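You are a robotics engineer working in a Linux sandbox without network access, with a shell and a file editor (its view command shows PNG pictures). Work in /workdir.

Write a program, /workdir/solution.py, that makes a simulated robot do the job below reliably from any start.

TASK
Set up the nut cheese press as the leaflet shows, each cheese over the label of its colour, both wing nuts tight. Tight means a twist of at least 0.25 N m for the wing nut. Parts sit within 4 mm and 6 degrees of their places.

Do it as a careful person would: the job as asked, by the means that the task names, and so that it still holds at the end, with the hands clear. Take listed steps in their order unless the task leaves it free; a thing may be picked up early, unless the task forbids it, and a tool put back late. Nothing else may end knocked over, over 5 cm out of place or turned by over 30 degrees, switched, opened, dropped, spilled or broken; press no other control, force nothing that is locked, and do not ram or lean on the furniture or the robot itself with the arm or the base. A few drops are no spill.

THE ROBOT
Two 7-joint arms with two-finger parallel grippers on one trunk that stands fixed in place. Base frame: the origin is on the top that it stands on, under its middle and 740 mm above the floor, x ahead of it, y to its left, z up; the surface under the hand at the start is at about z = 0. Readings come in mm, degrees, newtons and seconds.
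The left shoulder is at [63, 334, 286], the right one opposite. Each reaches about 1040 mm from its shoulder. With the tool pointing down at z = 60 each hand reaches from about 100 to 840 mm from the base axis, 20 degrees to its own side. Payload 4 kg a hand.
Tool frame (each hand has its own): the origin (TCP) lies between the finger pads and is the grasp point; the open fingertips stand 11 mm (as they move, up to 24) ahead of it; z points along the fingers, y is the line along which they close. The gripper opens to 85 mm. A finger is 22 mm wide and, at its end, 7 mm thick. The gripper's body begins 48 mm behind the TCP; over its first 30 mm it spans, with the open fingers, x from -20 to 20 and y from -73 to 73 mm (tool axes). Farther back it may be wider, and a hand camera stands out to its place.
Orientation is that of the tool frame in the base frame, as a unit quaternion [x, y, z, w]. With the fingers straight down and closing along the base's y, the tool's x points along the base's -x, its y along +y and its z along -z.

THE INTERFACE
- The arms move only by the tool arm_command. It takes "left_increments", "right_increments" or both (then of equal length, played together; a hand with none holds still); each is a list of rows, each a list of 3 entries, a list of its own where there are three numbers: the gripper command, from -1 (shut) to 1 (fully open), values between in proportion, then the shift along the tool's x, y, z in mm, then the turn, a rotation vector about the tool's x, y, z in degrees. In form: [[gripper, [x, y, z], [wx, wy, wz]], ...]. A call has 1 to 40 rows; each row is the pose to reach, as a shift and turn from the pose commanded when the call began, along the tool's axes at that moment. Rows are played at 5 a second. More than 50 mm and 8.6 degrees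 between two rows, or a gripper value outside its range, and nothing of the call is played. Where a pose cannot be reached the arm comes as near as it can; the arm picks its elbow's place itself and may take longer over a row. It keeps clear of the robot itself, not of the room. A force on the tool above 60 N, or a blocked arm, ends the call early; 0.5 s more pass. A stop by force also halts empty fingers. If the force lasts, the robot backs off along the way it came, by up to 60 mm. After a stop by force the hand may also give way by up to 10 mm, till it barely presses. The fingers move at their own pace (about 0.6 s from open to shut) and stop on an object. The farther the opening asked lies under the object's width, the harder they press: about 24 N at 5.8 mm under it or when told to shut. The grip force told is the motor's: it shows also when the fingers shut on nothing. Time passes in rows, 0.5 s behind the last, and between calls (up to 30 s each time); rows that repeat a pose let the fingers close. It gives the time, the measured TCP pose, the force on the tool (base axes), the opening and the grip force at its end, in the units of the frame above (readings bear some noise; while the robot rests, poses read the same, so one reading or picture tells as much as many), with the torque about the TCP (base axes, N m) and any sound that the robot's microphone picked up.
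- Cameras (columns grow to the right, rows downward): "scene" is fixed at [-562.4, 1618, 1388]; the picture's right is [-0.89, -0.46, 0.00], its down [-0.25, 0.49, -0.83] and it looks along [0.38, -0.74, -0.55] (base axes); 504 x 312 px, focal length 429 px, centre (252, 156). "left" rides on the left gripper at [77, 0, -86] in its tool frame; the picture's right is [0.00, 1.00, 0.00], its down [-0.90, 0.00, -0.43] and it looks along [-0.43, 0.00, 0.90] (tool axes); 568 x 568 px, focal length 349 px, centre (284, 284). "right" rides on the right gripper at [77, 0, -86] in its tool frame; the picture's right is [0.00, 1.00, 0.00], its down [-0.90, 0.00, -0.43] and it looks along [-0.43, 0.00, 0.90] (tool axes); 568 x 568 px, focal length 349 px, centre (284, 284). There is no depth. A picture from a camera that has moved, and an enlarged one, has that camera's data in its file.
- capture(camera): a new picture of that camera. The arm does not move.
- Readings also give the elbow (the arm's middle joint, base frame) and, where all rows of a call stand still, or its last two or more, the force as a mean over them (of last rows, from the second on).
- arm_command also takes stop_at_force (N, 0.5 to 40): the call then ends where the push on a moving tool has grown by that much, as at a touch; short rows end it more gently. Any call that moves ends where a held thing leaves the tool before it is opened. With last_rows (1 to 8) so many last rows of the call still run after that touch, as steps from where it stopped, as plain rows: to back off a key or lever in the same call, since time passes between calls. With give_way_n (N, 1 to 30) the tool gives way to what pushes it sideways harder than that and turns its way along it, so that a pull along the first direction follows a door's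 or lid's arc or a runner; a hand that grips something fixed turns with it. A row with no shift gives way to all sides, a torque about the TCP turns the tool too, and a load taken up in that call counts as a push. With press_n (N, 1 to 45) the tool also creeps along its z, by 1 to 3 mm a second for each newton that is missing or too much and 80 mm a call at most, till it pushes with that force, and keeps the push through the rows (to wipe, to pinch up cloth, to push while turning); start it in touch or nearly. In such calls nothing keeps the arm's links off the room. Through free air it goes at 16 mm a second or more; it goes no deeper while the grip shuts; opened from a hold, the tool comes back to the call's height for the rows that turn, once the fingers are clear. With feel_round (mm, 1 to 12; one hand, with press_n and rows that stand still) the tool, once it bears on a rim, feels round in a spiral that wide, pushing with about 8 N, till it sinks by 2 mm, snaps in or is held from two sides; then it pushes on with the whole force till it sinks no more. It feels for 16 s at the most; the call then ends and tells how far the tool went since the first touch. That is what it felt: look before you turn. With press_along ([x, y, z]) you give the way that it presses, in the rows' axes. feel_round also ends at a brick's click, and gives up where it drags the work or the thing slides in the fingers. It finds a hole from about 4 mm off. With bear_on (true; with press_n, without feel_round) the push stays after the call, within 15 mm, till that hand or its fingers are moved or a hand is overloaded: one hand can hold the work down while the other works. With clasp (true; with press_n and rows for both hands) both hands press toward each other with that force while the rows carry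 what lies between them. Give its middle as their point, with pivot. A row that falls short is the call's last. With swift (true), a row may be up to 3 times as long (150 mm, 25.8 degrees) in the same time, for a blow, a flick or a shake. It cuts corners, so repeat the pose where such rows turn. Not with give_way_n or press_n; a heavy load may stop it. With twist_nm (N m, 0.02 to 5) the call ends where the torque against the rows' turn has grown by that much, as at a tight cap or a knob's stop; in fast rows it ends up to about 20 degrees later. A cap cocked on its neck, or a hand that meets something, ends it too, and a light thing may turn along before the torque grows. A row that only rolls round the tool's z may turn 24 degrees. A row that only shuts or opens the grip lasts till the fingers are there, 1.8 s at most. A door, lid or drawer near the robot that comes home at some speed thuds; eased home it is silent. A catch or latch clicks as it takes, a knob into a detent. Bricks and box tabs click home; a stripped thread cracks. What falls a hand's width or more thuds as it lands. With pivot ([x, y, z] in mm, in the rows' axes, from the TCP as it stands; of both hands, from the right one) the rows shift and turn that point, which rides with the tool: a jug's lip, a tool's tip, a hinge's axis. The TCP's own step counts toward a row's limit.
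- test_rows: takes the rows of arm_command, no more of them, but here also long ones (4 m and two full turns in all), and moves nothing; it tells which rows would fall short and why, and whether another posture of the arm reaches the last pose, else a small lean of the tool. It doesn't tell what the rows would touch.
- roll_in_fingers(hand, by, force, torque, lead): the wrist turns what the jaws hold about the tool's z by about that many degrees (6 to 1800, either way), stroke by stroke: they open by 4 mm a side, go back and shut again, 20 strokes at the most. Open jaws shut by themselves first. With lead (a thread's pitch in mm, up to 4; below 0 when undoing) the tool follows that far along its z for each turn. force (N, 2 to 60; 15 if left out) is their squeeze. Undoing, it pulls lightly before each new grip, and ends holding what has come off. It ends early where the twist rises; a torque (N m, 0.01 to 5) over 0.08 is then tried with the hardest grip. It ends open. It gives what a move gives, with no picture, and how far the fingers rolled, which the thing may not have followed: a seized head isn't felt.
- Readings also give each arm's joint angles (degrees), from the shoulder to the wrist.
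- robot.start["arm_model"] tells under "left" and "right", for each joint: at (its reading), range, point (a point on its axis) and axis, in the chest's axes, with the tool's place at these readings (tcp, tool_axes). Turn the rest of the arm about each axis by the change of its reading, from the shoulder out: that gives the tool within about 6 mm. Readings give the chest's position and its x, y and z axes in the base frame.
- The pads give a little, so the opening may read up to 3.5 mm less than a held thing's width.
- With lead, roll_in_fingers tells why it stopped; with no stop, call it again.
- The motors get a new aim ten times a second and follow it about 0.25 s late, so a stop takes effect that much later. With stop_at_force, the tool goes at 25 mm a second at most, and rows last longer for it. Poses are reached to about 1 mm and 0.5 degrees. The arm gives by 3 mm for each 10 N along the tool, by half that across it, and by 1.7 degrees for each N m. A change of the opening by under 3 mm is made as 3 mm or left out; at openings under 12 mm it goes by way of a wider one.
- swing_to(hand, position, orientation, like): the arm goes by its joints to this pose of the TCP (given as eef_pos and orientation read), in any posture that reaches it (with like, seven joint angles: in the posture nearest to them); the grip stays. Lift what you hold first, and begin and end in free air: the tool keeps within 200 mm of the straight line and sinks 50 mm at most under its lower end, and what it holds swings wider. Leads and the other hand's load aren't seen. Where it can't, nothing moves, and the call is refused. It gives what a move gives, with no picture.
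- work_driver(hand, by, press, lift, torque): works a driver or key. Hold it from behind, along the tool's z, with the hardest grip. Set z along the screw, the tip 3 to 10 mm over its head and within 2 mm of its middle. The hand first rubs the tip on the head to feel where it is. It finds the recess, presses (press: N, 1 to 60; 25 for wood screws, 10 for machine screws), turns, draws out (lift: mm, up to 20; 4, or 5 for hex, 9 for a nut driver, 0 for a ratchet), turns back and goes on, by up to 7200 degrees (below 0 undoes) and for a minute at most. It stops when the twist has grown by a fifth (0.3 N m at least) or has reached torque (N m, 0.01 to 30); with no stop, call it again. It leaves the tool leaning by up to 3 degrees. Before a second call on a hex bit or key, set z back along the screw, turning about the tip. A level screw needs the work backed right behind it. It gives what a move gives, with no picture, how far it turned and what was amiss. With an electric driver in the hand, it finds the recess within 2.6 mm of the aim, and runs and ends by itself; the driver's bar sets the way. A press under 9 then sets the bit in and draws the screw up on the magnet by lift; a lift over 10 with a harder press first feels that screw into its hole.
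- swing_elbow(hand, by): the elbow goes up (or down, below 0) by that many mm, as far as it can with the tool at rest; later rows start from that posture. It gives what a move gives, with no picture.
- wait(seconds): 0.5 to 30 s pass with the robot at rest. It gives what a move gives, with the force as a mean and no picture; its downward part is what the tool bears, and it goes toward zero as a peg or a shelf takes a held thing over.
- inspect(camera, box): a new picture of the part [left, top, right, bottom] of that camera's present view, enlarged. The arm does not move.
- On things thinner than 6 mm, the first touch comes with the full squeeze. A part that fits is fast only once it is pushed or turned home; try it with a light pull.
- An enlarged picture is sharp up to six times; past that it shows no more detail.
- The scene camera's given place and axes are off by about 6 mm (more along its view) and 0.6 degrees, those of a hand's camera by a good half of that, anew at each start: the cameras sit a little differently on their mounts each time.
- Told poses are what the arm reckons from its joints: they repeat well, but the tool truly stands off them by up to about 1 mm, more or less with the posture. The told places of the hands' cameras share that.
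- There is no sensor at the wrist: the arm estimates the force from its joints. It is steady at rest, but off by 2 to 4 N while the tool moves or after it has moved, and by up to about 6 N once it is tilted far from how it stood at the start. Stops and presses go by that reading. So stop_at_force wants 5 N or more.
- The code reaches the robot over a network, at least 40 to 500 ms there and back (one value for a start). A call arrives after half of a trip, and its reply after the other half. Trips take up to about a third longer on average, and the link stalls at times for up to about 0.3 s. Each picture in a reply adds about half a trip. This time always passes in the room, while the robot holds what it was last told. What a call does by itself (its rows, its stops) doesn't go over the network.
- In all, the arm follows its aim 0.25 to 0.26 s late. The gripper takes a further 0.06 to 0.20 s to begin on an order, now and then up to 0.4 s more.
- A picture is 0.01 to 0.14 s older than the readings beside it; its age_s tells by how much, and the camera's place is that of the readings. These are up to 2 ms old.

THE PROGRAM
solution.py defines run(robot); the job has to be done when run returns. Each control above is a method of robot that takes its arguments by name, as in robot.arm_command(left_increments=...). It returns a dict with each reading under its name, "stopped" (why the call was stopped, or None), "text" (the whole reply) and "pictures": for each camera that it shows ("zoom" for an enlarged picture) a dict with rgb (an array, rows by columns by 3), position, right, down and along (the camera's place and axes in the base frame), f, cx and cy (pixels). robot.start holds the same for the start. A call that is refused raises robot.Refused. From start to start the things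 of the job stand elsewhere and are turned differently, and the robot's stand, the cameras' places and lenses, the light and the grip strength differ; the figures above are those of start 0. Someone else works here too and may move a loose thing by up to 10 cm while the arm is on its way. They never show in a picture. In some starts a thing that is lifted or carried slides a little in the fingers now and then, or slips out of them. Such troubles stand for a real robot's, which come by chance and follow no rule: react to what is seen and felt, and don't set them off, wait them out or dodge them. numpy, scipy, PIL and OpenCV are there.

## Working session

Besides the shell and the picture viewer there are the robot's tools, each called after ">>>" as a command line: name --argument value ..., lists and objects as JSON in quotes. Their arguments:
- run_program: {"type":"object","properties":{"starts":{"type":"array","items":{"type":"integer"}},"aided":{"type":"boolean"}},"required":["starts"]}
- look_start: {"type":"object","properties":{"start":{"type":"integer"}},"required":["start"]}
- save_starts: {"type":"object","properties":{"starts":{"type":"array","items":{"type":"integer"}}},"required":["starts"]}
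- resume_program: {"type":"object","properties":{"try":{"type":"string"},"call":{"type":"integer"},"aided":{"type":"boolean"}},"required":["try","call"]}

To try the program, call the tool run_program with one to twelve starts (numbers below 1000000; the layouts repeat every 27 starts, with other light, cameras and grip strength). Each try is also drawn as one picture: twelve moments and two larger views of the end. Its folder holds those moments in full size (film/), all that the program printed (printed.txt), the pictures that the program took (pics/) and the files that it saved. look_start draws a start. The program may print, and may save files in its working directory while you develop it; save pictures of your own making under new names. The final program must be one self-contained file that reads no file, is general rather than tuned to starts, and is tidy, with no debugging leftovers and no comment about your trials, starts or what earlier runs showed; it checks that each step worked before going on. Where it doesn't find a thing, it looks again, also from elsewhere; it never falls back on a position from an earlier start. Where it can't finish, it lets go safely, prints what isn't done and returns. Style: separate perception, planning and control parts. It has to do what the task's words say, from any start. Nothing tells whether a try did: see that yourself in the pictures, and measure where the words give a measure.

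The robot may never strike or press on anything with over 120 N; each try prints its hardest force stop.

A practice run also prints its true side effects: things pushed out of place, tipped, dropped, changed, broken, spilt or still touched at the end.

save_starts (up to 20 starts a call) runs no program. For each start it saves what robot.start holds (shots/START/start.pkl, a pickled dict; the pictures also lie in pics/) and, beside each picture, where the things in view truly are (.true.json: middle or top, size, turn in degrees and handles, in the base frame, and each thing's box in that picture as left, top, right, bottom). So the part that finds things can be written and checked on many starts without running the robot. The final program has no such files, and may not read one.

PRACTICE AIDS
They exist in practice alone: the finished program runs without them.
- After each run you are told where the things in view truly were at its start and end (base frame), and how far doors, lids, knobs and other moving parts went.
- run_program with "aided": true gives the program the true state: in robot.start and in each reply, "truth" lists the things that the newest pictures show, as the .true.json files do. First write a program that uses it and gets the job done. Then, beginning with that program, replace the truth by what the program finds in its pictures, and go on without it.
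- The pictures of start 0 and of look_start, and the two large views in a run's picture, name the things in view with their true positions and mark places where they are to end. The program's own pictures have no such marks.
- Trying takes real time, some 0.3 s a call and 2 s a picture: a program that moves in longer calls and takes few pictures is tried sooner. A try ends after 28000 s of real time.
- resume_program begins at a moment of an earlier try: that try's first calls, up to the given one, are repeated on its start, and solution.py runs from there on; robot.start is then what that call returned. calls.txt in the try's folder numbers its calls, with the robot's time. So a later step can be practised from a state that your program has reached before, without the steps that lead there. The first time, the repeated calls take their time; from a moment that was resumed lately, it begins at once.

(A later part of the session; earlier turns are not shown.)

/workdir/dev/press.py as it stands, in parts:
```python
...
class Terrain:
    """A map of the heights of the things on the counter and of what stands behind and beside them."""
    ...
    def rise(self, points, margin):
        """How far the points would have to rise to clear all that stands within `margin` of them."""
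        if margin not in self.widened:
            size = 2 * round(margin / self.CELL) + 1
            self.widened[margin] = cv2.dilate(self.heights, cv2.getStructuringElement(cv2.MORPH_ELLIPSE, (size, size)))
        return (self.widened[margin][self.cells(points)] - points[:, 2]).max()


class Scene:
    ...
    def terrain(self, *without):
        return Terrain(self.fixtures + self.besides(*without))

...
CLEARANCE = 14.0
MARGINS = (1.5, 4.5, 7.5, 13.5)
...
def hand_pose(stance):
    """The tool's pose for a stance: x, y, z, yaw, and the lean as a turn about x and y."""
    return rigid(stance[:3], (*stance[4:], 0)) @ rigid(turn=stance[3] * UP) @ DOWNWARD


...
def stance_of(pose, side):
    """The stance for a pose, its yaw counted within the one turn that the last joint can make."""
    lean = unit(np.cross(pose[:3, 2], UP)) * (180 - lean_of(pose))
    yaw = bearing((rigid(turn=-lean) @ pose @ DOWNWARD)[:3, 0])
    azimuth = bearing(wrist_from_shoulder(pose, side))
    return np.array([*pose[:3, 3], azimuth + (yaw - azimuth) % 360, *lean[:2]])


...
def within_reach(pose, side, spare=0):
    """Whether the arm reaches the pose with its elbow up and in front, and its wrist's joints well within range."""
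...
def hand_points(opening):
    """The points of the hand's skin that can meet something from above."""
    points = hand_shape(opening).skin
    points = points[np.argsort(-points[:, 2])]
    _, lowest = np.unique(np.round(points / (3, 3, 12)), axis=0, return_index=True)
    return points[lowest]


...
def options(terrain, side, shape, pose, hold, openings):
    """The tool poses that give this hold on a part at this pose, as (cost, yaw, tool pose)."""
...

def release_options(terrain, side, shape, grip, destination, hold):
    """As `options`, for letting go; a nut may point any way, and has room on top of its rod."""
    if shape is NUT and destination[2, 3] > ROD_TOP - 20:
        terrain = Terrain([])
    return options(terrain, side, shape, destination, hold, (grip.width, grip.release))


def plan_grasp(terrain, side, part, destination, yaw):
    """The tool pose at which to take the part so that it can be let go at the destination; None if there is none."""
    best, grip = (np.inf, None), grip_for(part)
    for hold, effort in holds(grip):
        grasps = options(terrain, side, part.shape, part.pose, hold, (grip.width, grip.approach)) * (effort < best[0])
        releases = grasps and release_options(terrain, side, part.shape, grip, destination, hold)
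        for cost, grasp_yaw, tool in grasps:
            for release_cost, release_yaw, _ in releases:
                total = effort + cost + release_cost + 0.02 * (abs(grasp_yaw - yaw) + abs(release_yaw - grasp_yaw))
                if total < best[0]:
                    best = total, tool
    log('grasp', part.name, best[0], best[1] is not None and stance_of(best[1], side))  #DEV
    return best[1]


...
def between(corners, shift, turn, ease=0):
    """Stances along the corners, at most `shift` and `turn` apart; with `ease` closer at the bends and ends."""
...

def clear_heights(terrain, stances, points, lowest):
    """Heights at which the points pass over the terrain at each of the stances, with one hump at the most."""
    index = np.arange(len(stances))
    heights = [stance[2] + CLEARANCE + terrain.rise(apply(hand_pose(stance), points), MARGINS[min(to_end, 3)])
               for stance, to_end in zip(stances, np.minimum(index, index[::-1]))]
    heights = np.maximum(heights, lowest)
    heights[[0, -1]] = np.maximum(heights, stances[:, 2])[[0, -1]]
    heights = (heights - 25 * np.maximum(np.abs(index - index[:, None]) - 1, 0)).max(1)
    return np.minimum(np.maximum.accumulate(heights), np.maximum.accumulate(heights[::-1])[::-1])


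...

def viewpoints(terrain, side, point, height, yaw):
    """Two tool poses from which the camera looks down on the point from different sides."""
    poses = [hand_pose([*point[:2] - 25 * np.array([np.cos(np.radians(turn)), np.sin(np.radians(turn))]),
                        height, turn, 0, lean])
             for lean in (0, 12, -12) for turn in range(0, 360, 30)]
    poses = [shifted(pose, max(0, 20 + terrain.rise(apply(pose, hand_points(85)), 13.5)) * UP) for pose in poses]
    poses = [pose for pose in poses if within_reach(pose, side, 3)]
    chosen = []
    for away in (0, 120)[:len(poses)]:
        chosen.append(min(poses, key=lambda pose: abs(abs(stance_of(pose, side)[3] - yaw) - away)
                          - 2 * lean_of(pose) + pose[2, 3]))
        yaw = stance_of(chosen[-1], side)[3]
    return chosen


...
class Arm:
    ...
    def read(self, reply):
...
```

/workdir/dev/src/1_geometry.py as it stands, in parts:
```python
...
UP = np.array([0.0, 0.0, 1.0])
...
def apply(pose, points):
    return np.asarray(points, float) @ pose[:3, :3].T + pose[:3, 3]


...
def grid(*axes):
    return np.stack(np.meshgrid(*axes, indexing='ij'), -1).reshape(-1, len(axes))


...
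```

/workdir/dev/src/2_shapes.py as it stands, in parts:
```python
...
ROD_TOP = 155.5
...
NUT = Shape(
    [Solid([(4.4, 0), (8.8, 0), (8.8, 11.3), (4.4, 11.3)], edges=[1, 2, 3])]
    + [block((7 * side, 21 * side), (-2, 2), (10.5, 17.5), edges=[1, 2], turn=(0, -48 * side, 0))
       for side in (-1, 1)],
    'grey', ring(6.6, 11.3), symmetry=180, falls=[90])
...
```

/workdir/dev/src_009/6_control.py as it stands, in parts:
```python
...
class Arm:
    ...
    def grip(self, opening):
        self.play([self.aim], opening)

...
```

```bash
                    for step, opening in steps]
            reply = self.robot.arm_command(**{f'{self.side}_increments': rows}, **guards)
            self.aim, self.opening = batch[-1]
            log_move(self, reply, len(rows), guards)  #DEV
            self.read(reply)
            if reply['stopped']:
                return reply['stopped']
        return None

    def line(self, goal, step=45):
        """Poses on the straight way to a goal that is turned but little from the aim."""
        stances = between([stance_of(self.aim, self.side), stance_of(goal, self.side)], step, 8)
        return [hand_pose(stance) for stance in stances]

    def roll(self, by, step, sink=0.0):
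        """Poses that roll the tool about its z while it advances by `sink`."""
        parts = np.linspace(0, 1, int(np.ceil(abs(by) / step)) + 1)[1:]
        return [self.aim @ rigid(part * sink * UP, part * by * UP) for part in parts]

    def lower(self, depth, sideways=(0, 0), step=4):
        """Go down gently till something is felt or the depth is reached."""
        above = shifted(self.aim, (*sideways, 0))
        drops = np.linspace(0, depth, max(1, int(np.ceil(depth / step))) + 1)[1:]
        return self.play([shifted(above, -drop * UP) for drop in drops], stop_at_force=7)

    def feel_in(self, force):
        """Feel round for the opening that the load has just missed, and push it in."""
        self.play([self.aim] * 2, press_n=force, press_along=(-self.aim[2, :3]).tolist(), feel_round=3)

    def close_on(self, part, grip):
        """Shut the fingers on the part; tell whether they hold it."""
        self.play([self.aim], grip.squeeze)
        hold = inverse(part.pose) @ self.pose
        self.load, self.grip = part, grip
        self.hold = hold @ rigid((0, apply(inverse(hold), part.shape.middle)[1], 0))
        return self.holding

    def let_go(self, lift=55):
        opening, self.load = self.grip.release, None
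        self.play([self.aim] + self.line(shifted(self.aim, lift * UP), 20), opening)

    def raise_elbow(self):
        """Keep the elbow from wandering sideways, where the room has a shelf and a camera post."""
        for _ in range(4):
            if abs(swivel_of(self.elbow, self.pose, self.side)) < 18:
                break
            self.read(self.robot.swing_elbow(hand=self.side, by=200))
            log('elbow', swivel_of(self.elbow, self.pose, self.side))  #DEV

    def look(self):
        picture = self.robot.capture(camera=self.side)['pictures'][self.side]
        return View(picture, self.pose, self.width, self.mount)
EOF
cat > dev/src/7_job.py <<'EOF'


# =========================================================================================== job

class Mishap(Exception):
    """A step went wrong and may be tried again."""


class GiveUp(Exception):
    """The job cannot be finished."""


class Seat(collections.namedtuple('Seat', 'base place entry')):
    """Where a part goes: the part that it is aligned with, its place in that part's frame, and how far above
    that place it first meets its guide."""

    @property
    def pose(self):
        return rigid(apply(self.base.pose, self.place), bearing(self.base.pose[:3, 0]) * UP)


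# Stances from which each hand surveys its side of the counter, further ones for what those don't show,
# the areas that it searches, and what it is to find there.
SURVEYS = {'left': [(450, -10, 280, 0, 0, 10), (270, -20, 200, 0, 0, -10), (410, 280, 265, 90, 0, 0),
                    (385, 290, 200, 170, 0, 0), (350, 280, 135, 250, 0, 0)],
           'right': [(420, -340, 265, 70, 0, 0), (420, -360, 265, 170, 0, 0), (380, -330, 195, 270, 0, 0),
                     (340, -320, 135, 200, 0, 0)]}
SECOND_LOOKS = {'left': [(440, 380, 220, 200, 0, 0), (450, 170, 220, 120, 0, 0), (420, -40, 250, 60, 0, 0),
                         (260, 40, 230, 20, 0, 0)],
                'right': [(450, -440, 200, 150, 0, 0), (450, -220, 200, 230, 0, 0), (430, 0, 250, 290, 0, 0),
                          (260, -90, 230, 330, 0, 0)]}
AREAS = {'left': [(170, -180), (560, 480)], 'right': [(170, -570), (600, 200)]}
PARTS = {'left': [('drip pan', PAN, 1), ('slab', SLAB, 1), ('drain plate', PLATE, 3), ('mould', MOULD, 3)],
         'right': [('bar', BAR, 1), ('plunger', PLUNGER, 3), ('cheese', CHEESE, 3), ('spring', SPRING, 2),
                   ('wing nut', NUT, 2)]}

# Before a part goes on a rod it is held to one side, so that the camera sees the rod's end.
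ASIDE = {BAR: (0, 34, 0), SPRING: (-8, 12, -8), NUT: (-8, 14, -8)}
NUT_START, SPRING_TOP, PITCH = 153.7, 147.0, 1.25
TIGHT = 0.45


class Job:
    def __init__(self, robot):
        self.left, self.right = Arm(robot, 'left'), Arm(robot, 'right')
        self.scene = Scene()
        self.labels = None

    # ---- getting about

    def travel(self, arm, goal, opening=None):
        """Take the hand and its load to the goal."""
        other = self.right if arm is self.left else self.left
        if abs(other.pose[1, 3] - goal[1, 3]) < 280 and abs(other.pose[1, 3]) < 370:
            self.park(other)
        opening = arm.opening if opening is None else opening
        extra = apply(inverse(arm.hold), arm.load.shape.skin) if arm.load else hand_points(round(opening))
        route = plan_route(self.scene.terrain(arm.load), arm.side, arm.aim, goal,
                           np.vstack([hand_points(round(arm.width)), extra]), arm.load is not None)
        stopped = arm.play(route, [arm.opening] * min(2, len(route) - 1) + [opening] * max(1, len(route) - 2))
        if stopped or (arm.load and not arm.holding):
            raise Mishap(stopped or f'the {arm.load.name} slipped out')
        arm.raise_elbow()

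    def look_from(self, arm, poses):
        views = []
        for pose in poses:
            self.travel(arm, pose, 85)
            views.append(arm.look())
        return views

    def park(self, arm):
        yaw = np.clip(arm.yaw, 60, 300)
        self.travel(arm, hand_pose((420, 380 * np.sign(SHOULDERS[arm.side][1]), 230, yaw, 0, 0)))

    def arm_for(self, thing):
        """The arm whose side the thing belongs to, unless it lies too far over on the other."""
        on_the_left = any(shape is thing.shape for _, shape, _ in PARTS['left'])
        return self.left if thing.middle[1] > (-150 if on_the_left else 150) else self.right

    # ---- finding things

    def survey(self):
        """Find all the parts and read the labels."""
        middle_views = []
        for arm, shapes in ((self.left, (PLATE, MOULD)), (self.right, (CHEESE, PLUNGER))):
            arm.raise_elbow()
            area, views = AREAS[arm.side], self.look_from(arm, map(hand_pose, SURVEYS[arm.side]))
            arm.mount = calibrate(views[-4:], shapes, area)
            for view in views:
                view.set_mount(arm.mount)
            middle_views = middle_views or views[:2]
            self.scene.add_tray(views, (370, 300 * np.sign(SHOULDERS[arm.side][1])) + np.array([[-90], [90]]),
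                                with_rails=arm is self.right)
            for thorough in (False, True):
                missing = [name for name, shape, count in PARTS[arm.side] if not self.scene.discover(
                    name, shape, count, views + middle_views * (shape is SPRING), area, thorough)]
                if missing and not thorough:
                    views = views[-2:] + self.look_from(arm, map(hand_pose, SECOND_LOOKS[arm.side]))
            if missing:
                raise GiveUp(f'I cannot find every {missing[0]}')
        self.scene.press = self.scene.all(SLAB)
        self.labels = read_labels(self.scene.press[0], middle_views[1:], [])
        log('labels', self.labels, [t.tint for t in self.scene.all(CHEESE)])  #DEV
        if self.labels is None:
            raise GiveUp('I cannot read the labels')

    def outlooks(self, thing):
        """Views in which to search for a thing, each set with the area to search; from near at first, then all over."""
        for height, reach in ((150, 120), (250, 240)):
            arm = self.arm_for(thing)
            poses = viewpoints(self.scene.terrain(), arm.side, thing.middle, thing.middle[2] / 3 + height, arm.yaw)
            if poses:
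                yield self.look_from(arm, poses), thing.middle[:2] + np.array([[-reach], [reach]])
        for arm in sorted((self.left, self.right), key=lambda arm: arm is not self.arm_for(thing)):
            for stance in SECOND_LOOKS[arm.side]:
                poses = viewpoints(self.scene.terrain(), arm.side, stance[:2], stance[2], arm.yaw)
                if poses:
                    yield self.look_from(arm, poses), stance[:2] + np.array([[-160], [160]])

    def relocate(self, thing, seat=None):
        """Look for a thing that is not where it was; tell whether it turns out to sit on the seat."""
        for views, area in self.outlooks(thing):
            if seat and self.scene.sits(thing, seat.pose, views):
                return True
            if self.scene.seek(thing, views, area):
                return False
        raise GiveUp(f'I have lost the {thing.name}')

    # ---- taking and placing

    def take(self, arm, part, destinations):
        """Grasp the part so that it can be let go at one of the destinations."""
        for _ in range(4):
            terrain, grip = self.scene.terrain(part), grip_for(part)
            tools = (plan_grasp(terrain, arm.side, part, destination, arm.yaw) for destination in destinations)
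            tool = next((tool for tool in tools if tool is not None), None)
            if tool is None:
                raise Mishap(f'the fingers have no room at the {part.name}')
            hold, before = inverse(part.pose) @ tool, part.middle
            self.travel(arm, shifted(tool, max(60, part.shape.radius) * UP), grip.approach)
            view = arm.look()
            if not self.scene.follow(part, [view]):
                raise Mishap(f'the {part.name} is not where it was')
            strays = self.scene.strays(view)
            for stray in strays:
                self.relocate(stray)
            if not strays and np.linalg.norm(part.middle - before) < 5:
                break
        else:
            raise Mishap('things do not stay in their places')
        tool = part.pose @ hold
        gap = (tool - arm.pose)[:3, 3]
        arm.play(arm.line(shifted(arm.aim @ rigid(turn=turn_of(inverse(arm.pose) @ tool)[2] * UP), gap + 26 * UP)))
        gap = (tool - arm.pose)[:3, 3]
        if arm.lower(-gap[2], gap[:2], step=5) and arm.pose[2, 3] > tool[2, 3] + 2:
            raise Mishap(f'the fingers met something at the {part.name}')
        if not arm.close_on(part, grip):
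            raise Mishap(f'the fingers missed the {part.name}')

    def look_at_load(self, arm):
        """See how the load sits in the fingers.  Returns the view."""
        part, view = arm.load, arm.look()
        if not arm.holding:
            raise Mishap(f'the {part.name} slipped out')
        seen = as_held(part, view, self.scene.besides(part))
        log('held', part.name, seen.fit, arm.pose[:3, :3].T @ (seen.middle - part.middle), turn_of(inverse(part.pose) @ seen.pose), truth_gap(seen))  #DEV
        if seen.fit > GOOD_FIT:
            part.pose, arm.hold = seen.pose, inverse(seen.pose) @ arm.pose
        return view

    def carry(self, arm, seat):
        """Bring the load upright over its seat, and look at both."""
        part = arm.load
        for _ in range(3):
            destination, yaw = self.release_pose(arm, part, seat), arm.yaw
            if part.shape is NUT:
                yaw = bearing(destination[:3, 0])
            tool = plan_release(self.scene.terrain(part), arm.side, part.shape, arm.grip, destination, arm.hold, yaw)
            if tool is None:
                raise Mishap(f'the {part.name} cannot be set down as it is held')
            above = seat.pose[2, 3] + seat.entry + CLEARANCE - destination[2, 3]
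            self.travel(arm, shifted(tool @ rigid(ASIDE.get(part.shape, (0, 0, 0))), above * UP))
            self.sight(seat, part, self.look_at_load(arm))
            if lean_of(part.pose) < 2.5:
                return
        raise Mishap(f'the {part.name} does not stay upright in the fingers')

    @staticmethod
    def release_pose(arm, part, seat):
        """Where the part is let go: a cheese when the fingers are just over the mould, a nut with the wrist free
        to turn back by half a turn."""
        if part.shape is NUT:
            return rigid(seat.pose[:3, 3], (bearing(seat.pose[:3, 3] - SHOULDERS[arm.side]) + 90) * UP)
        if part.shape is CHEESE:
            tips = apply(arm.hold, hand_points(44))[:, 2].min() if arm.load else GRIPS[CHEESE].tips[0]
            return shifted(seat.pose, (seat.entry - tips + 1) * UP)
        return seat.pose

    def sight(self, seat, part, view):
        """Correct the place of the press from a picture of the seat."""
        slab = self.scene.press[0]
        if part.shape in (SPRING, NUT):
            rod = Thing('rod', ROD, slab.pose @ rigid((*seat.place[:2], 0)))
            seen = fitted(rod, [view], self.scene.besides(slab), leeway((1.5, 1.5, 0)))
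            log('rod', seen.fit, (seen.pose - rod.pose)[:3, 3])  #DEV
            if seen.fit > 0.3:
                return self.scene.move(slab, shifted(slab.pose, (seen.pose - rod.pose)[:3, 3]))
        if not (self.scene.follow(seat.base, [view]) or self.scene.follow(slab, [view])):
            log('base not seen')  #DEV

    def set_down(self, arm, seat):
        """Lower the load from over its seat, by way of the guide."""
        part = arm.load

        def gap():
            return (seat.pose - part.pose)[:3, 3]

        turn = wrapped(bearing(seat.pose[:3, 0]) - bearing(part.pose[:3, 0]), 180) * (part.shape in (PAN, BAR))
        for above in (CLEARANCE, 5)[part.shape not in ASIDE:]:
            arm.play(arm.line(nudged(arm.aim, gap() + (seat.entry + above) * UP, turn * UP), 20))
            turn = 0
        log('entry', gap(), wrapped(bearing(seat.pose[:3, 0]) - bearing(part.pose[:3, 0]), 180))  #DEV
        beyond = 0 if part.shape is CHEESE else 2
        arm.lower((part.pose - self.release_pose(arm, part, seat))[2, 3] + beyond, gap()[:2], step=3 + 2 * (seat.entry > 20))
        log('seat', part.name, gap(), arm.force)  #DEV

    def put(self, arm, seat):
        """Put the load on its seat and let go."""
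        part = arm.load

        def inside():
            height = (part.pose - seat.pose)[2, 3]
            return height < (seat.entry - 2 if part.shape is CHEESE else max(min(3, seat.entry / 2), seat.entry - 12))

        for attempt in range(3):
            self.carry(arm, seat)
            self.set_down(arm, seat)
            if not inside():
                self.look_at_load(arm)
            if not inside() and attempt and part.shape is not CHEESE:
                arm.feel_in(10)
            if inside():
                return arm.let_go()
        raise Mishap(f'the {part.name} does not go in')

    def set_aside(self, arm):
        """Stand the load on a free place nearby."""
        part, terrain = arm.load, self.scene.terrain(arm.load)
        tools = (plan_release(terrain, arm.side, part.shape, arm.grip, spot, arm.hold, arm.yaw)
                 for spot in free_spots(terrain, part))
        tool = next((tool for tool in tools if tool is not None), None)
        if tool is None:
            raise GiveUp(f'I find no place for the {part.name}')
        self.travel(arm, shifted(tool, CLEARANCE * UP))
        arm.lower(CLEARANCE + 3)
        arm.let_go()

    def back_off(self, arm):
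        """After a mishap: get the hand free and empty."""
        if arm.holding:
            with contextlib.suppress(Mishap):
                return self.set_aside(arm)
        if arm.load:
            arm.let_go(30)
        else:
            arm.play(arm.line(shifted(arm.aim, 30 * UP), 15))

    def install(self, part, seat):
        """Get the part on its seat, whatever befalls it on the way."""
        log('=====', part.name)  #DEV
        for _ in range(7):
            arm, placed = self.arm_for(part), False
            try:
                if tipped(part):
                    self.take(arm, part, list(itertools.islice(free_spots(self.scene.terrain(part), part), 8)))
                    self.set_aside(arm)
                    if self.scene.follow(part, [arm.look()]):
                        continue
                else:
                    self.take(arm, part, [self.release_pose(arm, part, seat)])
                    if part.shape is NUT:
                        self.start_nut(arm, seat)
                        return self.scene.press.append(part)
                    self.put(arm, seat)
                    placed = self.scene.sits(part, seat.pose, [arm.look()])
            except Mishap as mishap:
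                print(f'Trying the {part.name} again: {mishap}')
                log('MISHAP', mishap)  #DEV
                self.back_off(arm)
            if placed or self.relocate(part, None if part.shape is NUT else seat):
                part.pose = seat.pose
                return self.scene.press.append(part)
        raise GiveUp(f'the {part.name} will not go into its place')

    def install_each(self, shape, seats):
        """Fill the seats, each with the nearest loose part of the shape.  Returns the parts."""
        for seat in seats:
            loose = [thing for thing in self.scene.all(shape) if thing not in self.scene.press]
            self.install(min(loose, key=lambda thing: np.linalg.norm(thing.middle - seat.pose[:3, 3])), seat)
        return self.scene.press[-len(seats):]

    # ---- the wing nuts

    def start_nut(self, arm, seat):
        """Set the held nut on its rod and turn it till the thread has taken; the hand keeps hold of it."""
        for attempt in range(4):
            self.carry(arm, seat)
            self.set_down(arm, seat)
            if attempt:
                arm.feel_in(8)
            arm.play(arm.roll(-180, 15), press_n=5)
            arm.play(arm.roll(180, 15), press_n=5, twist_nm=TIGHT)
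            rest, pull = arm.aim, arm.force[2]
            stopped = arm.play([shifted(rest, lift * UP) for lift in (1, 2, 3, 4, 5, 6)], stop_at_force=8)
            log('tug', arm.force[2] - pull, arm.pose[2, 3] - rest[2, 3])  #DEV
            if stopped and arm.holding:
                return arm.play([rest])
        raise Mishap('the wing nut does not catch the thread')

    def assemble(self):
        self.survey()
        slab = self.scene.press[0]
        cheeses = matched(self.scene.all(CHEESE), self.labels)
        pan, = self.install_each(PAN, [Seat(slab, (0, 0, 19), 4.2)])
        plates = self.install_each(PLATE, [Seat(pan, (x, 0, 4.3), 3.3) for x in SLOTS])
        moulds = self.install_each(MOULD, [Seat(plate, (0, 0, 8), 6) for plate in plates])
        for cheese, mould in zip(cheeses, moulds):
            self.install(cheese, Seat(mould, (0, 0, 6), 42))
        self.install_each(PLUNGER, [Seat(mould, (0, 0, 30), 18) for mould in moulds])
        self.install_each(BAR, [Seat(slab, (0, 0, 101.3), ROD_TOP - 101.3)])
        self.install_each(SPRING, [Seat(slab, (x, 0, 117), ROD_TOP - 117) for x in RODS])
        self.install_each(NUT, [Seat(slab, (RODS[0], 0, NUT_START), ROD_TOP - NUT_START)])


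def run(robot):
    job = Job(robot)
    try:
        job.assemble()
    except (GiveUp, Mishap) as reason:
        print('Not done:', reason)
EOF
sed -i 's/^import functools/import contextlib\nimport functools\nimport itertools/' dev/src/1_geometry.py
python - <<'EOF'
s=open('/workdir/dev/harness.py').read()
s=s.replace("class _Recorder:",'''_TRUTH = []
def truth_gap(thing):
    key = {'cheese': 'nut cheese', 'drip pan': 'pan'}.get(thing.name, thing.name)
    items = [t for t in _TRUTH if key in t['name']]
    if not items: return ''
    t = min(items, key=lambda t: np.linalg.norm(thing.middle - t['centre']))
    return '| err %s tilt %s' % ((thing.middle - t['centre']).round(1), t['tilt'])
class _Recorder:''')
s=s.replace("            keep = dict(r);","            if name == 'capture': _TRUTH[:] = r.get('truth') or []\n            keep = dict(r);")
open('/workdir/dev/harness.py','w').write(s)
EOF
cat > /tmp/t11.py <<'EOF'
import sys,time; sys.path.insert(0,'/workdir/dev')
from tools import *
press.ECHO=True
s=int(sys.argv[1])
V=load(f'runs/008_start{s}/log.pkl')
st=pickle.load(open(f'shots/{s}/start.pkl','rb'))
ROUTES=[]
class Fake:
    Refused=Exception
    def __init__(s): s.start=st; s.P={k:toolpose(st,k) for k in ('left','right')}; s.w={'left':85,'right':85}; s.t=0
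    def arm_command(s,**kw):
        side='left' if 'left_increments' in kw else 'right'; rows=kw[side+'_increments']; base=s.P[side]; prev=base; pts=[base[:3,3]]
        for g,p,r in rows:
            P=base@rigid(p,r); d=inverse(prev)@P; assert np.linalg.norm(d[:3,3])<=50 and (np.linalg.norm(turn_of(d))<=8.6 or np.linalg.norm(turn_of(d)[:2])<1e-4),(d,); prev=P; pts.append(P[:3,3])
        if getattr(J,side).load and len(rows)>8 and len(kw)==1: ROUTES.append((getattr(J,side).load.name,np.array(pts)))
        s.P[side]=P; s.t+=.5+.2*len(rows); s.w[side]=max((g+1)*42.5,s.held)
        r={'time_s':round(s.t,1),'stopped':'tug' if kw.get('stop_at_force')==8 else None,'text':''}
        for k,P in s.P.items():
            w=P[:3,3]-309.5*P[:3,2]
            r.update({k+'_eef_pos':P[:3,3],k+'_orientation':Rot.from_matrix(P[:3,:3]).as_quat(),k+'_grip_width':s.w[k],k+'_gripper_force':10,k+'_force':[0,0,0],k+'_ft_torque':[0,0,0],k+'_elbow':(w+SHOULDERS[k])/2+[0,0,300],k+'_joint angles':[0]*7})
        return r
    held=0
    def swing_elbow(s,**kw): return s.arm_command(**{kw['hand']+'_increments':[[1,[0,0,0],[0,0,0]]]})
R=Fake(); J=Job(R)
q={'left':iter('mid label l0 l1 l2'.split()),'right':iter('r0 r1 r2 r3'.split())}
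Arm.look=lambda a: V.get(next(q[a.side],None))
t0=time.time(); J.survey(); print('survey',time.time()-t0)
J.survey=lambda:None
Scene.follow=Scene.sits=lambda *a:True
Scene.strays=lambda *a:[]
def ff(t,*a): t.fit=1; return t
press.fitted=press.as_held=ff
oi=Job.install
def inst(self,part,seat):
    R.held=GRIPS[part.shape].width; t=time.time(); r=oi(self,part,seat); print('cpu %.1f'%(time.time()-t)); return r
Job.install=inst
T0=J.scene.terrain()
try: J.assemble()
finally:
    im=cv2.cvtColor(np.clip(T0.heights*3+20,0,255).astype(np.uint8),cv2.COLOR_GRAY2RGB)[80:420,130:850]; im=cv2.resize(im,None,fx=2,fy=2); side=np.zeros((330,im.shape[1],3),np.uint8)
    for k,(n,p) in enumerate(ROUTES):
        c=tuple(int(x) for x in np.random.RandomState(k).randint(60,255,3)); u=(((p[:,1]+780)/1.5-130)*2).astype(int); v=((p[:,0]/1.5-80)*2).astype(int); w=(329-p[:,2]*1.33).astype(int)
        for img,y in ((im,v),(side,w)):
            cv2.polylines(img,[np.column_stack([u,y]).astype(np.int32)],False,c,1)
            for a,b in zip(u,y): cv2.circle(img,(int(a),int(b)),2,c,-1)
    cv2.imwrite('/tmp/m.png',np.vstack([im,side]))
EOF
python /tmp/t11.py 3 > /tmp/o.txt 2>&1; grep -v "find\|    [lr] t=\|held\|entry\|seat" /tmp/o.txt | cut -c1-200; tail -1 /tmp/o.txt; grep " t=" /tmp/o.txt | tail -1 | cut -c1-60
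```

```text
#0 mount [ 2.41 -1.25 -8.17] [ 0.    0.28 -0.24] (0.82 0.91 0.87 0.88 0.84 0.90)
#0 tray 0.89 [369.31 279.32   0.  ] 0.04
#0 mount [-2.8   2.14 -2.79] [-0.01  0.11  0.26] (0.74 0.71 0.70 0.74 0.72 0.69)
#0 tray 0.80 [ 366.65 -335.63    0.  ] 178.18
#0 labels [[-0.13  0.39] [ 0.04  0.15] [ 0.44  0.35]] ([0.46 0.6 ] [-0.13  0.45] [0.03 0.14])
survey 17.36865758895874
#0 ===== drip pan
Traceback (most recent call last):
  File "/tmp/t11.py", line 38, in <module>
    try: J.assemble()
         ~~~~~~~~~~^^
  File "/workdir/dev/press.py", line 1448, in assemble
    pan, = self.install_each(PAN, [Seat(slab, (0, 0, 19), 4.2)])
           ~~~~~~~~~~~~~~~~~^^^^^^^^^^^^^^^^^^^^^^^^^^^^^^^^^^^^
  File "/workdir/dev/press.py", line 1423, in install_each
  File "/tmp/t11.py", line 35, in inst
  File "/workdir/dev/press.py", line 1404, in install
  File "/workdir/dev/press.py", line 1260, in take
    tool = next((tool for tool in tools if tool is not None), None)
  File "/workdir/dev/press.py", line 1260, in <genexpr>
    tool = next((tool for tool in tools if tool is not None), None)
                                  ^^^^^
  File "/workdir/dev/press.py", line 1259, in <genexpr>
    tools = (plan_grasp(terrain, arm.side, part, destination, arm.yaw) for destination in destinations)
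             ~~~~~~~~~~^^^^^^^^^^^^^^^^^^^^^^^^^^^^^^^^^^^^^^^^^^^^^^^
  File "/workdir/dev/press.py", line 928, in plan_grasp
    grasps = options(terrain, side, part.shape, part.pose, hold, (grip.width, grip.approach)) * (effort < best[0])
             ~~~~~~~~~~~~~~~~~~~~~~~~~~~~~~~~~~~~~~~~~~~~~~~~~~~~~~~~~~~~~~~~~~~~~~~~~~~~~~~~~^~~~~~~~~~~~~~~~~~~~
TypeError: can't multiply sequence by non-int of type 'numpy.bool'
TypeError: can't multiply sequence by non-int of type 'numpy.bool'
    R.held=GRIPS[part.shape].width; t=time.time(); r=oi(self
```

```bash
cd /workdir && cat > dev/ed.py <<'EOF'
import glob
def sub(n,a,b,cnt=1):
    path=glob.glob('/workdir/dev/src/%s_*.py'%n)[0]
    s=open(path).read(); assert a in s,(path,a); open(path,'w').write(s.replace(a,b,cnt))
def cut(n,a,b,new):
    path=glob.glob('/workdir/dev/src/%s_*.py'%n)[0]
    s=open(path).read(); i=s.index(a); j=s.index(b,i) if b else len(s); open(path,'w').write(s[:i]+new+s[j:])
EOF
python - <<'EOF'
import sys; sys.path.insert(0,'/workdir/dev')
from ed import *
sub(5,'''        grasps = options(terrain, side, part.shape, part.pose, hold, (grip.width, grip.approach)) * (effort < best[0])
''','''        if effort >= best[0]:
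            continue
        grasps = options(terrain, side, part.shape, part.pose, hold, (grip.width, grip.approach))
''')
EOF
python /tmp/t11.py 3 > /tmp/o.txt 2>&1; grep -v "find\|    [lr] t=\|held\|entry\|seat" /tmp/o.txt | cut -c1-200 | tail -n +6;  grep " t=" /tmp/o.txt | tail -1 | cut -c1-60
```

```text
survey 17.277371168136597
#0 ===== drip pan
#0 grasp drip pan 2.30 [454.2  267.39  24.06 269.89  -0.     0.  ]
cpu 1.4
#0 ===== drain plate
#0 grasp drain plate 13.28 [364.5  194.55  34.97 240.    -0.     0.  ]
cpu 1.7
#0 ===== drain plate
#0 grasp drain plate 1.37 [364.47 279.53  34.97 225.    -0.     0.  ]
cpu 1.6
#0 ===== drain plate
#0 grasp drain plate 12.68 [364.41 364.4   34.97 225.    -0.     0.  ]
cpu 1.3
#0 ===== mould
#0 grasp mould 2.10 [279.05 196.03  45.89 225.    -4.24   4.24]
cpu 1.5
#0 ===== mould
#0 grasp mould 4.50 [280.49 282.63  46.68 225.    -8.49   8.49]
cpu 1.4
#0 ===== mould
#0 grasp mould 6.60 [280.42 361.51  46.68 135.     8.49   8.49]
cpu 1.2
#0 ===== cheese
#0 grasp cheese 4.78 [ 273.53 -244.93   35.83  210.     -6.     10.39]
cpu 1.1
#0 ===== cheese
#0 grasp cheese 4.50 [ 268.05 -414.6    35.83  210.     -6.     10.39]
cpu 1.5
#0 ===== cheese
#0 grasp cheese 5.65 [ 270.78 -329.72   35.83  210.     -6.     10.39]
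cpu 1.2
#0 ===== plunger
#0 grasp plunger 0.30 [ 347.33 -249.75   49.23  255.     -0.      0.  ]
cpu 1.4
#0 ===== plunger
#0 grasp plunger 0.00 [ 344.47 -334.55   49.23  255.     -0.      0.  ]
cpu 1.3
#0 ===== plunger
#0 grasp plunger 0.00 [ 341.69 -419.56   49.23  255.     -0.      0.  ]
cpu 1.5
#0 ===== bar
#0 grasp bar 0.99 [ 483.03 -412.04   41.25  280.66    2.47   -0.88]
cpu 1.4
#0 ===== spring
#0 grasp spring 57.50 [475.32 -82.08  30.96 270.    -0.     0.  ]
#0 rod 1 [0. 0. 0.]
cpu 1.8
#0 ===== spring
#0 grasp spring 57.50 [ 415.97 -286.64   34.96  270.     -0.      0.  ]
#0 rod 1 [0. 0. 0.]
cpu 1.6
#0 ===== wing nut
#0 grasp wing nut 0.74 [ 413.77 -354.75   31.32  268.58   -0.      0.  ]
#0 rod 1 [0. 0. 0.]
#0 tug 0.00 6.00
cpu 1.1
#0    r t=275.2 n=1 [ 344.8 -137.1  179.   124.1    0.    -0
```

View /tmp/m.png

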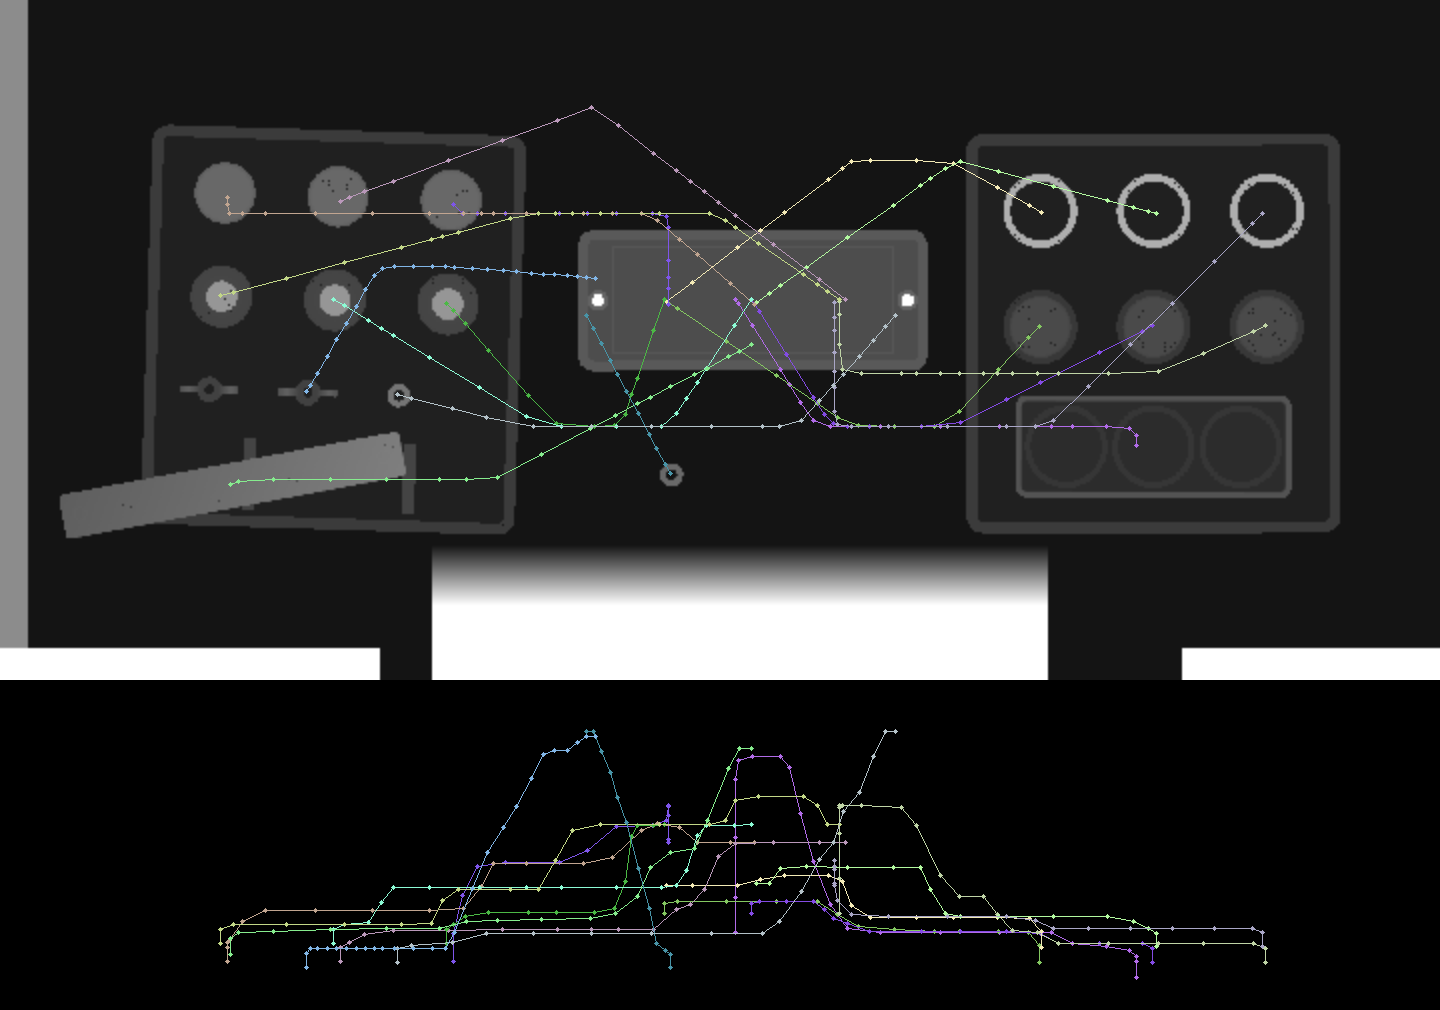

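```bash
cd /workdir && python - <<'EOF'
import sys; sys.path.insert(0,'/workdir/dev')
from ed import *
cut(5,'def clear_heights','def viewpoints','''def clear_heights(terrain, stances, points, lowest, narrows):
    """Heights at which the points pass over the terrain at each of the stances, with one hump at the most.

    The margin at the sides shrinks toward both ends, over as many stances as `narrows` says.
    """
    index = np.arange(len(stances))
    margins = np.array(MARGINS)[np.digitize(np.minimum(index, index[::-1]), (1, 2, narrows))]
    heights = [stance[2] + CLEARANCE + terrain.rise(apply(hand_pose(stance), points), margin)
               for stance, margin in zip(stances, margins)]
    heights = np.maximum(heights, lowest)
    heights[[0, -1]] = np.maximum(heights, stances[:, 2])[[0, -1]]
    heights = (heights - 25 * np.maximum(np.abs(index - index[:, None]) - 1, 0)).max(1)
    return np.minimum(np.maximum.accumulate(heights), np.maximum.accumulate(heights[::-1])[::-1])


def detours(first, last):
    """Corners of ways from one stance to another: the straight one, and those by a lane nearer or farther out,
    on which the hand has done its turning when it leaves the lane."""
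    yield np.array([first, last])
    if np.linalg.norm((last - first)[:2]) > 100:
        for x, *parts in grid(np.arange(200, 490, 40), (0, 0.25, 0.5), (0.55, 0.8, 1)):
            plan = np.array([first[:2], *[(x, first[1] + part * (last - first)[1]) for part in parts], last[:2]])
            done = np.concatenate([[0], np.cumsum(np.linalg.norm(np.diff(plan, axis=0), axis=1))])
            yield np.hstack([plan, first[2:] + np.outer(np.minimum(done / done[2], 1), (last - first)[2:])])


def plan_route(terrain, side, start, goal, points, loaded):
    """Tool poses from start to goal, round or over what is in the way.  A load is kept low, in case it should fall.

    `points` are those of the hand and its load, in the tool frame.
    """
    first, last = stance_of(start, side), stance_of(goal, side)
    lowest = (min if loaded else max)(first[2], last[2])
    least, route, pace = np.inf, [], 45
    ways = list(detours(first, last)) if np.linalg.norm((last - first)[[0, 1, 3, 4, 5]]) > 5 else []
    for narrows, risk, step in ((3, 0, 45), (9, 100, 28))[:1 + loaded]:
        for corners in ways:
            cost = risk + np.linalg.norm(np.diff(corners[:, :2], axis=0), axis=1).sum()
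            if cost + 20 > least:
                continue
            stances = np.vstack([first, between(corners * (1, 1, 0, 1, 1, 1), 12, 5)])
            stances[1:, 2], stances[-1, 2] = lowest, last[2]
            stances[:, 2] = clear_heights(terrain, stances, points, lowest, narrows)
            cost += 2 * (stances[:, 2].max() - lowest) + 0.2 * loaded * (stances[:, 2] - lowest).sum()
            if cost + 20 < least:
                cost += 300 * sum(not within_reach(hand_pose(stance), side) for stance in stances[::2])
            if cost + 20 < least:
                least, route, pace = cost, stances, step
    path = [first]
    for stance in (*route, last):
        if np.abs(stance - path[-1]).max() > 0.1 or (stance is last and len(path) == 1):
            path += list(between([path[-1], stance], 15, 8))
    return [hand_pose(stance) for stance in between(path, pace, 8, ease=0.7)]


''')
EOF
python /tmp/t11.py 3 > /tmp/o.txt 2>&1; grep "cpu\|Error" /tmp/o.txt | tr '\n' ' ';  grep " t=" /tmp/o.txt | tail -1 | cut -c1-60
```

```text
cpu 2.4 cpu 2.3 cpu 2.1 cpu 2.2 cpu 2.0 cpu 1.8 cpu 2.0 cpu 1.6 cpu 2.2 cpu 2.0 cpu 1.8 cpu 1.9 cpu 2.3 cpu 2.4 cpu 2.0 cpu 2.2 cpu 1.8 #0    r t=272.8 n=1 [ 344.8 -137.1  179.   124.1    0.    -0
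```

View /tmp/m.png

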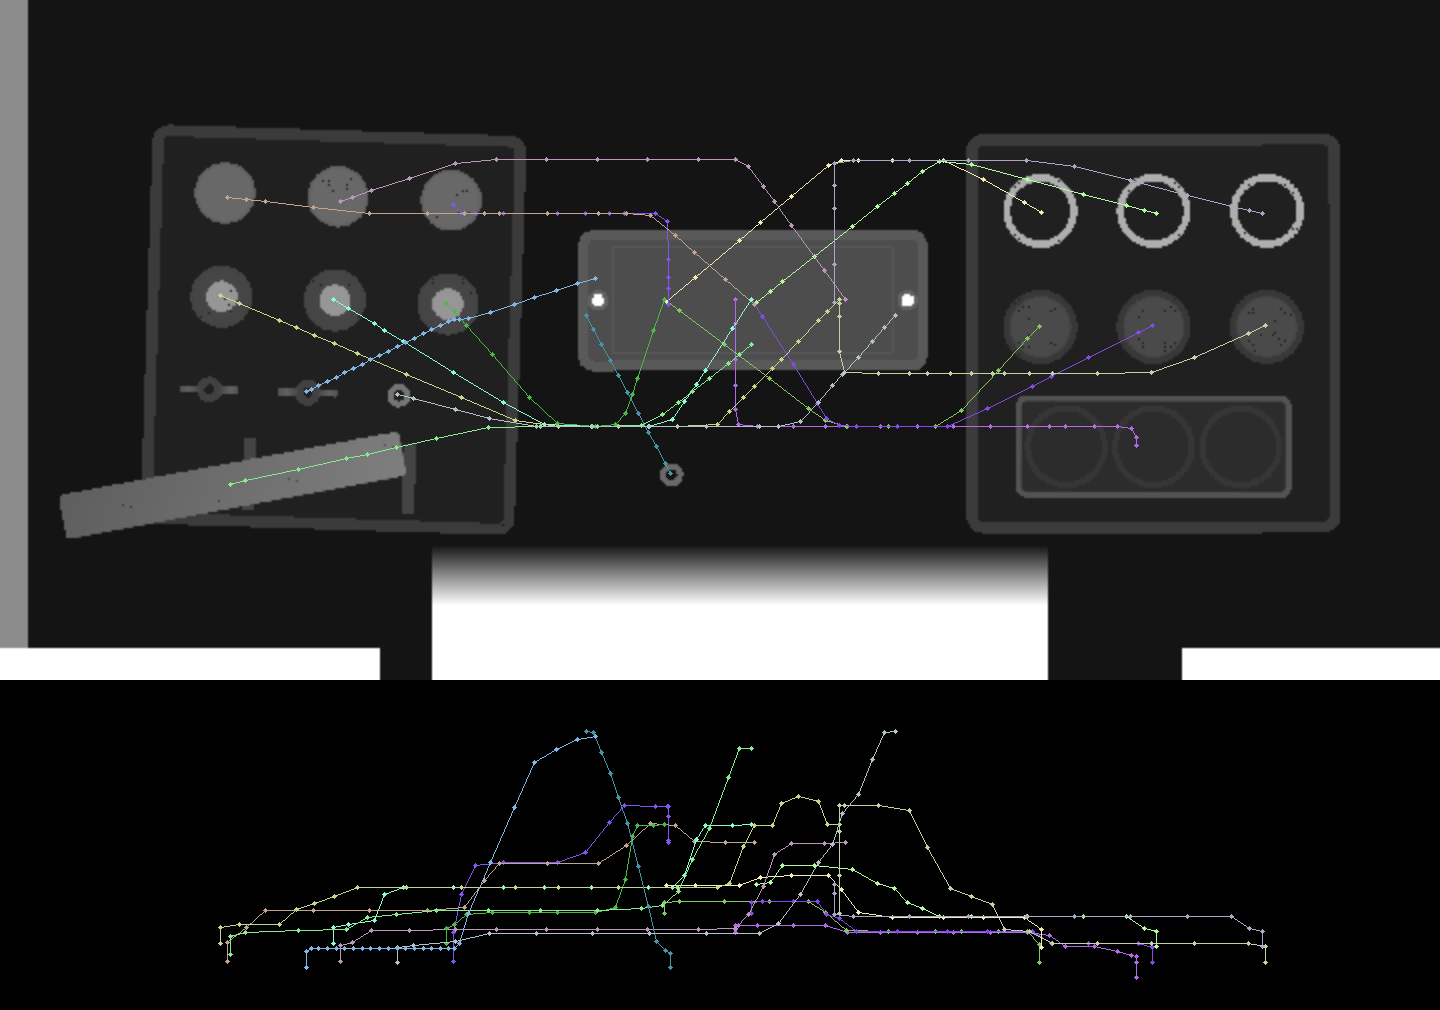

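```bash
cd /workdir && python - <<'EOF'
import sys; sys.path.insert(0,'/workdir/dev')
from ed import *
cut(5,'def release_options','def plan_grasp','''def release_options(terrain, side, shape, grip, destination, hold):
    """As `options`, for letting go; it counts against a pose if the hand can come to it only from high above."""
    def climb(tool):
        points = apply(tool, hand_points(round(grip.width))) + 20 * UP
        return min(max(0, *(terrain.rise(points + (way * x, 0, 0), 4.5) for x in (20, 40, 60))) for way in (1, -1))

    if shape is NUT and destination[2, 3] > ROD_TOP - 20:
        terrain = Terrain([])
    return [(cost + 0.15 * climb(tool), yaw, tool)
            for cost, yaw, tool in options(terrain, side, shape, destination, hold, (grip.width, grip.release))]


''')
EOF
for s in 3 10; do python /tmp/t11.py $s > /tmp/o.txt 2>&1; grep "cpu\|Error" /tmp/o.txt | tr '\n' ' ';  grep " t=" /tmp/o.txt | tail -1 | cut -c1-60; python -c "
import cv2; cv2.imwrite('/tmp/m$s.png',cv2.imread('/tmp/m.png')[680:])"; done; python -c "
import cv2,numpy as np; cv2.imwrite('/tmp/m.png',np.vstack([cv2.imread('/tmp/m%d.png'%s) for s in (3,10)]))"
```

```text
cpu 2.4 cpu 2.3 cpu 2.0 cpu 2.2 cpu 2.0 cpu 1.8 cpu 1.9 cpu 1.6 cpu 2.3 cpu 2.0 cpu 1.9 cpu 1.8 cpu 2.2 cpu 2.3 cpu 2.2 cpu 2.7 cpu 2.0 #0    r t=273.0 n=1 [ 344.8 -137.1  179.   124.1    0.    -0
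cpu 2.2 cpu 1.8 cpu 1.8 cpu 1.9 cpu 1.9 cpu 1.8 cpu 2.0 cpu 1.5 cpu 2.1 cpu 1.6 cpu 1.5 cpu 1.7 cpu 2.0 cpu 1.9 cpu 2.2 cpu 2.0 cpu 1.9 #0    r t=273.0 n=1 [ 374.8 -150.   179.   119.8   -0.     0
```

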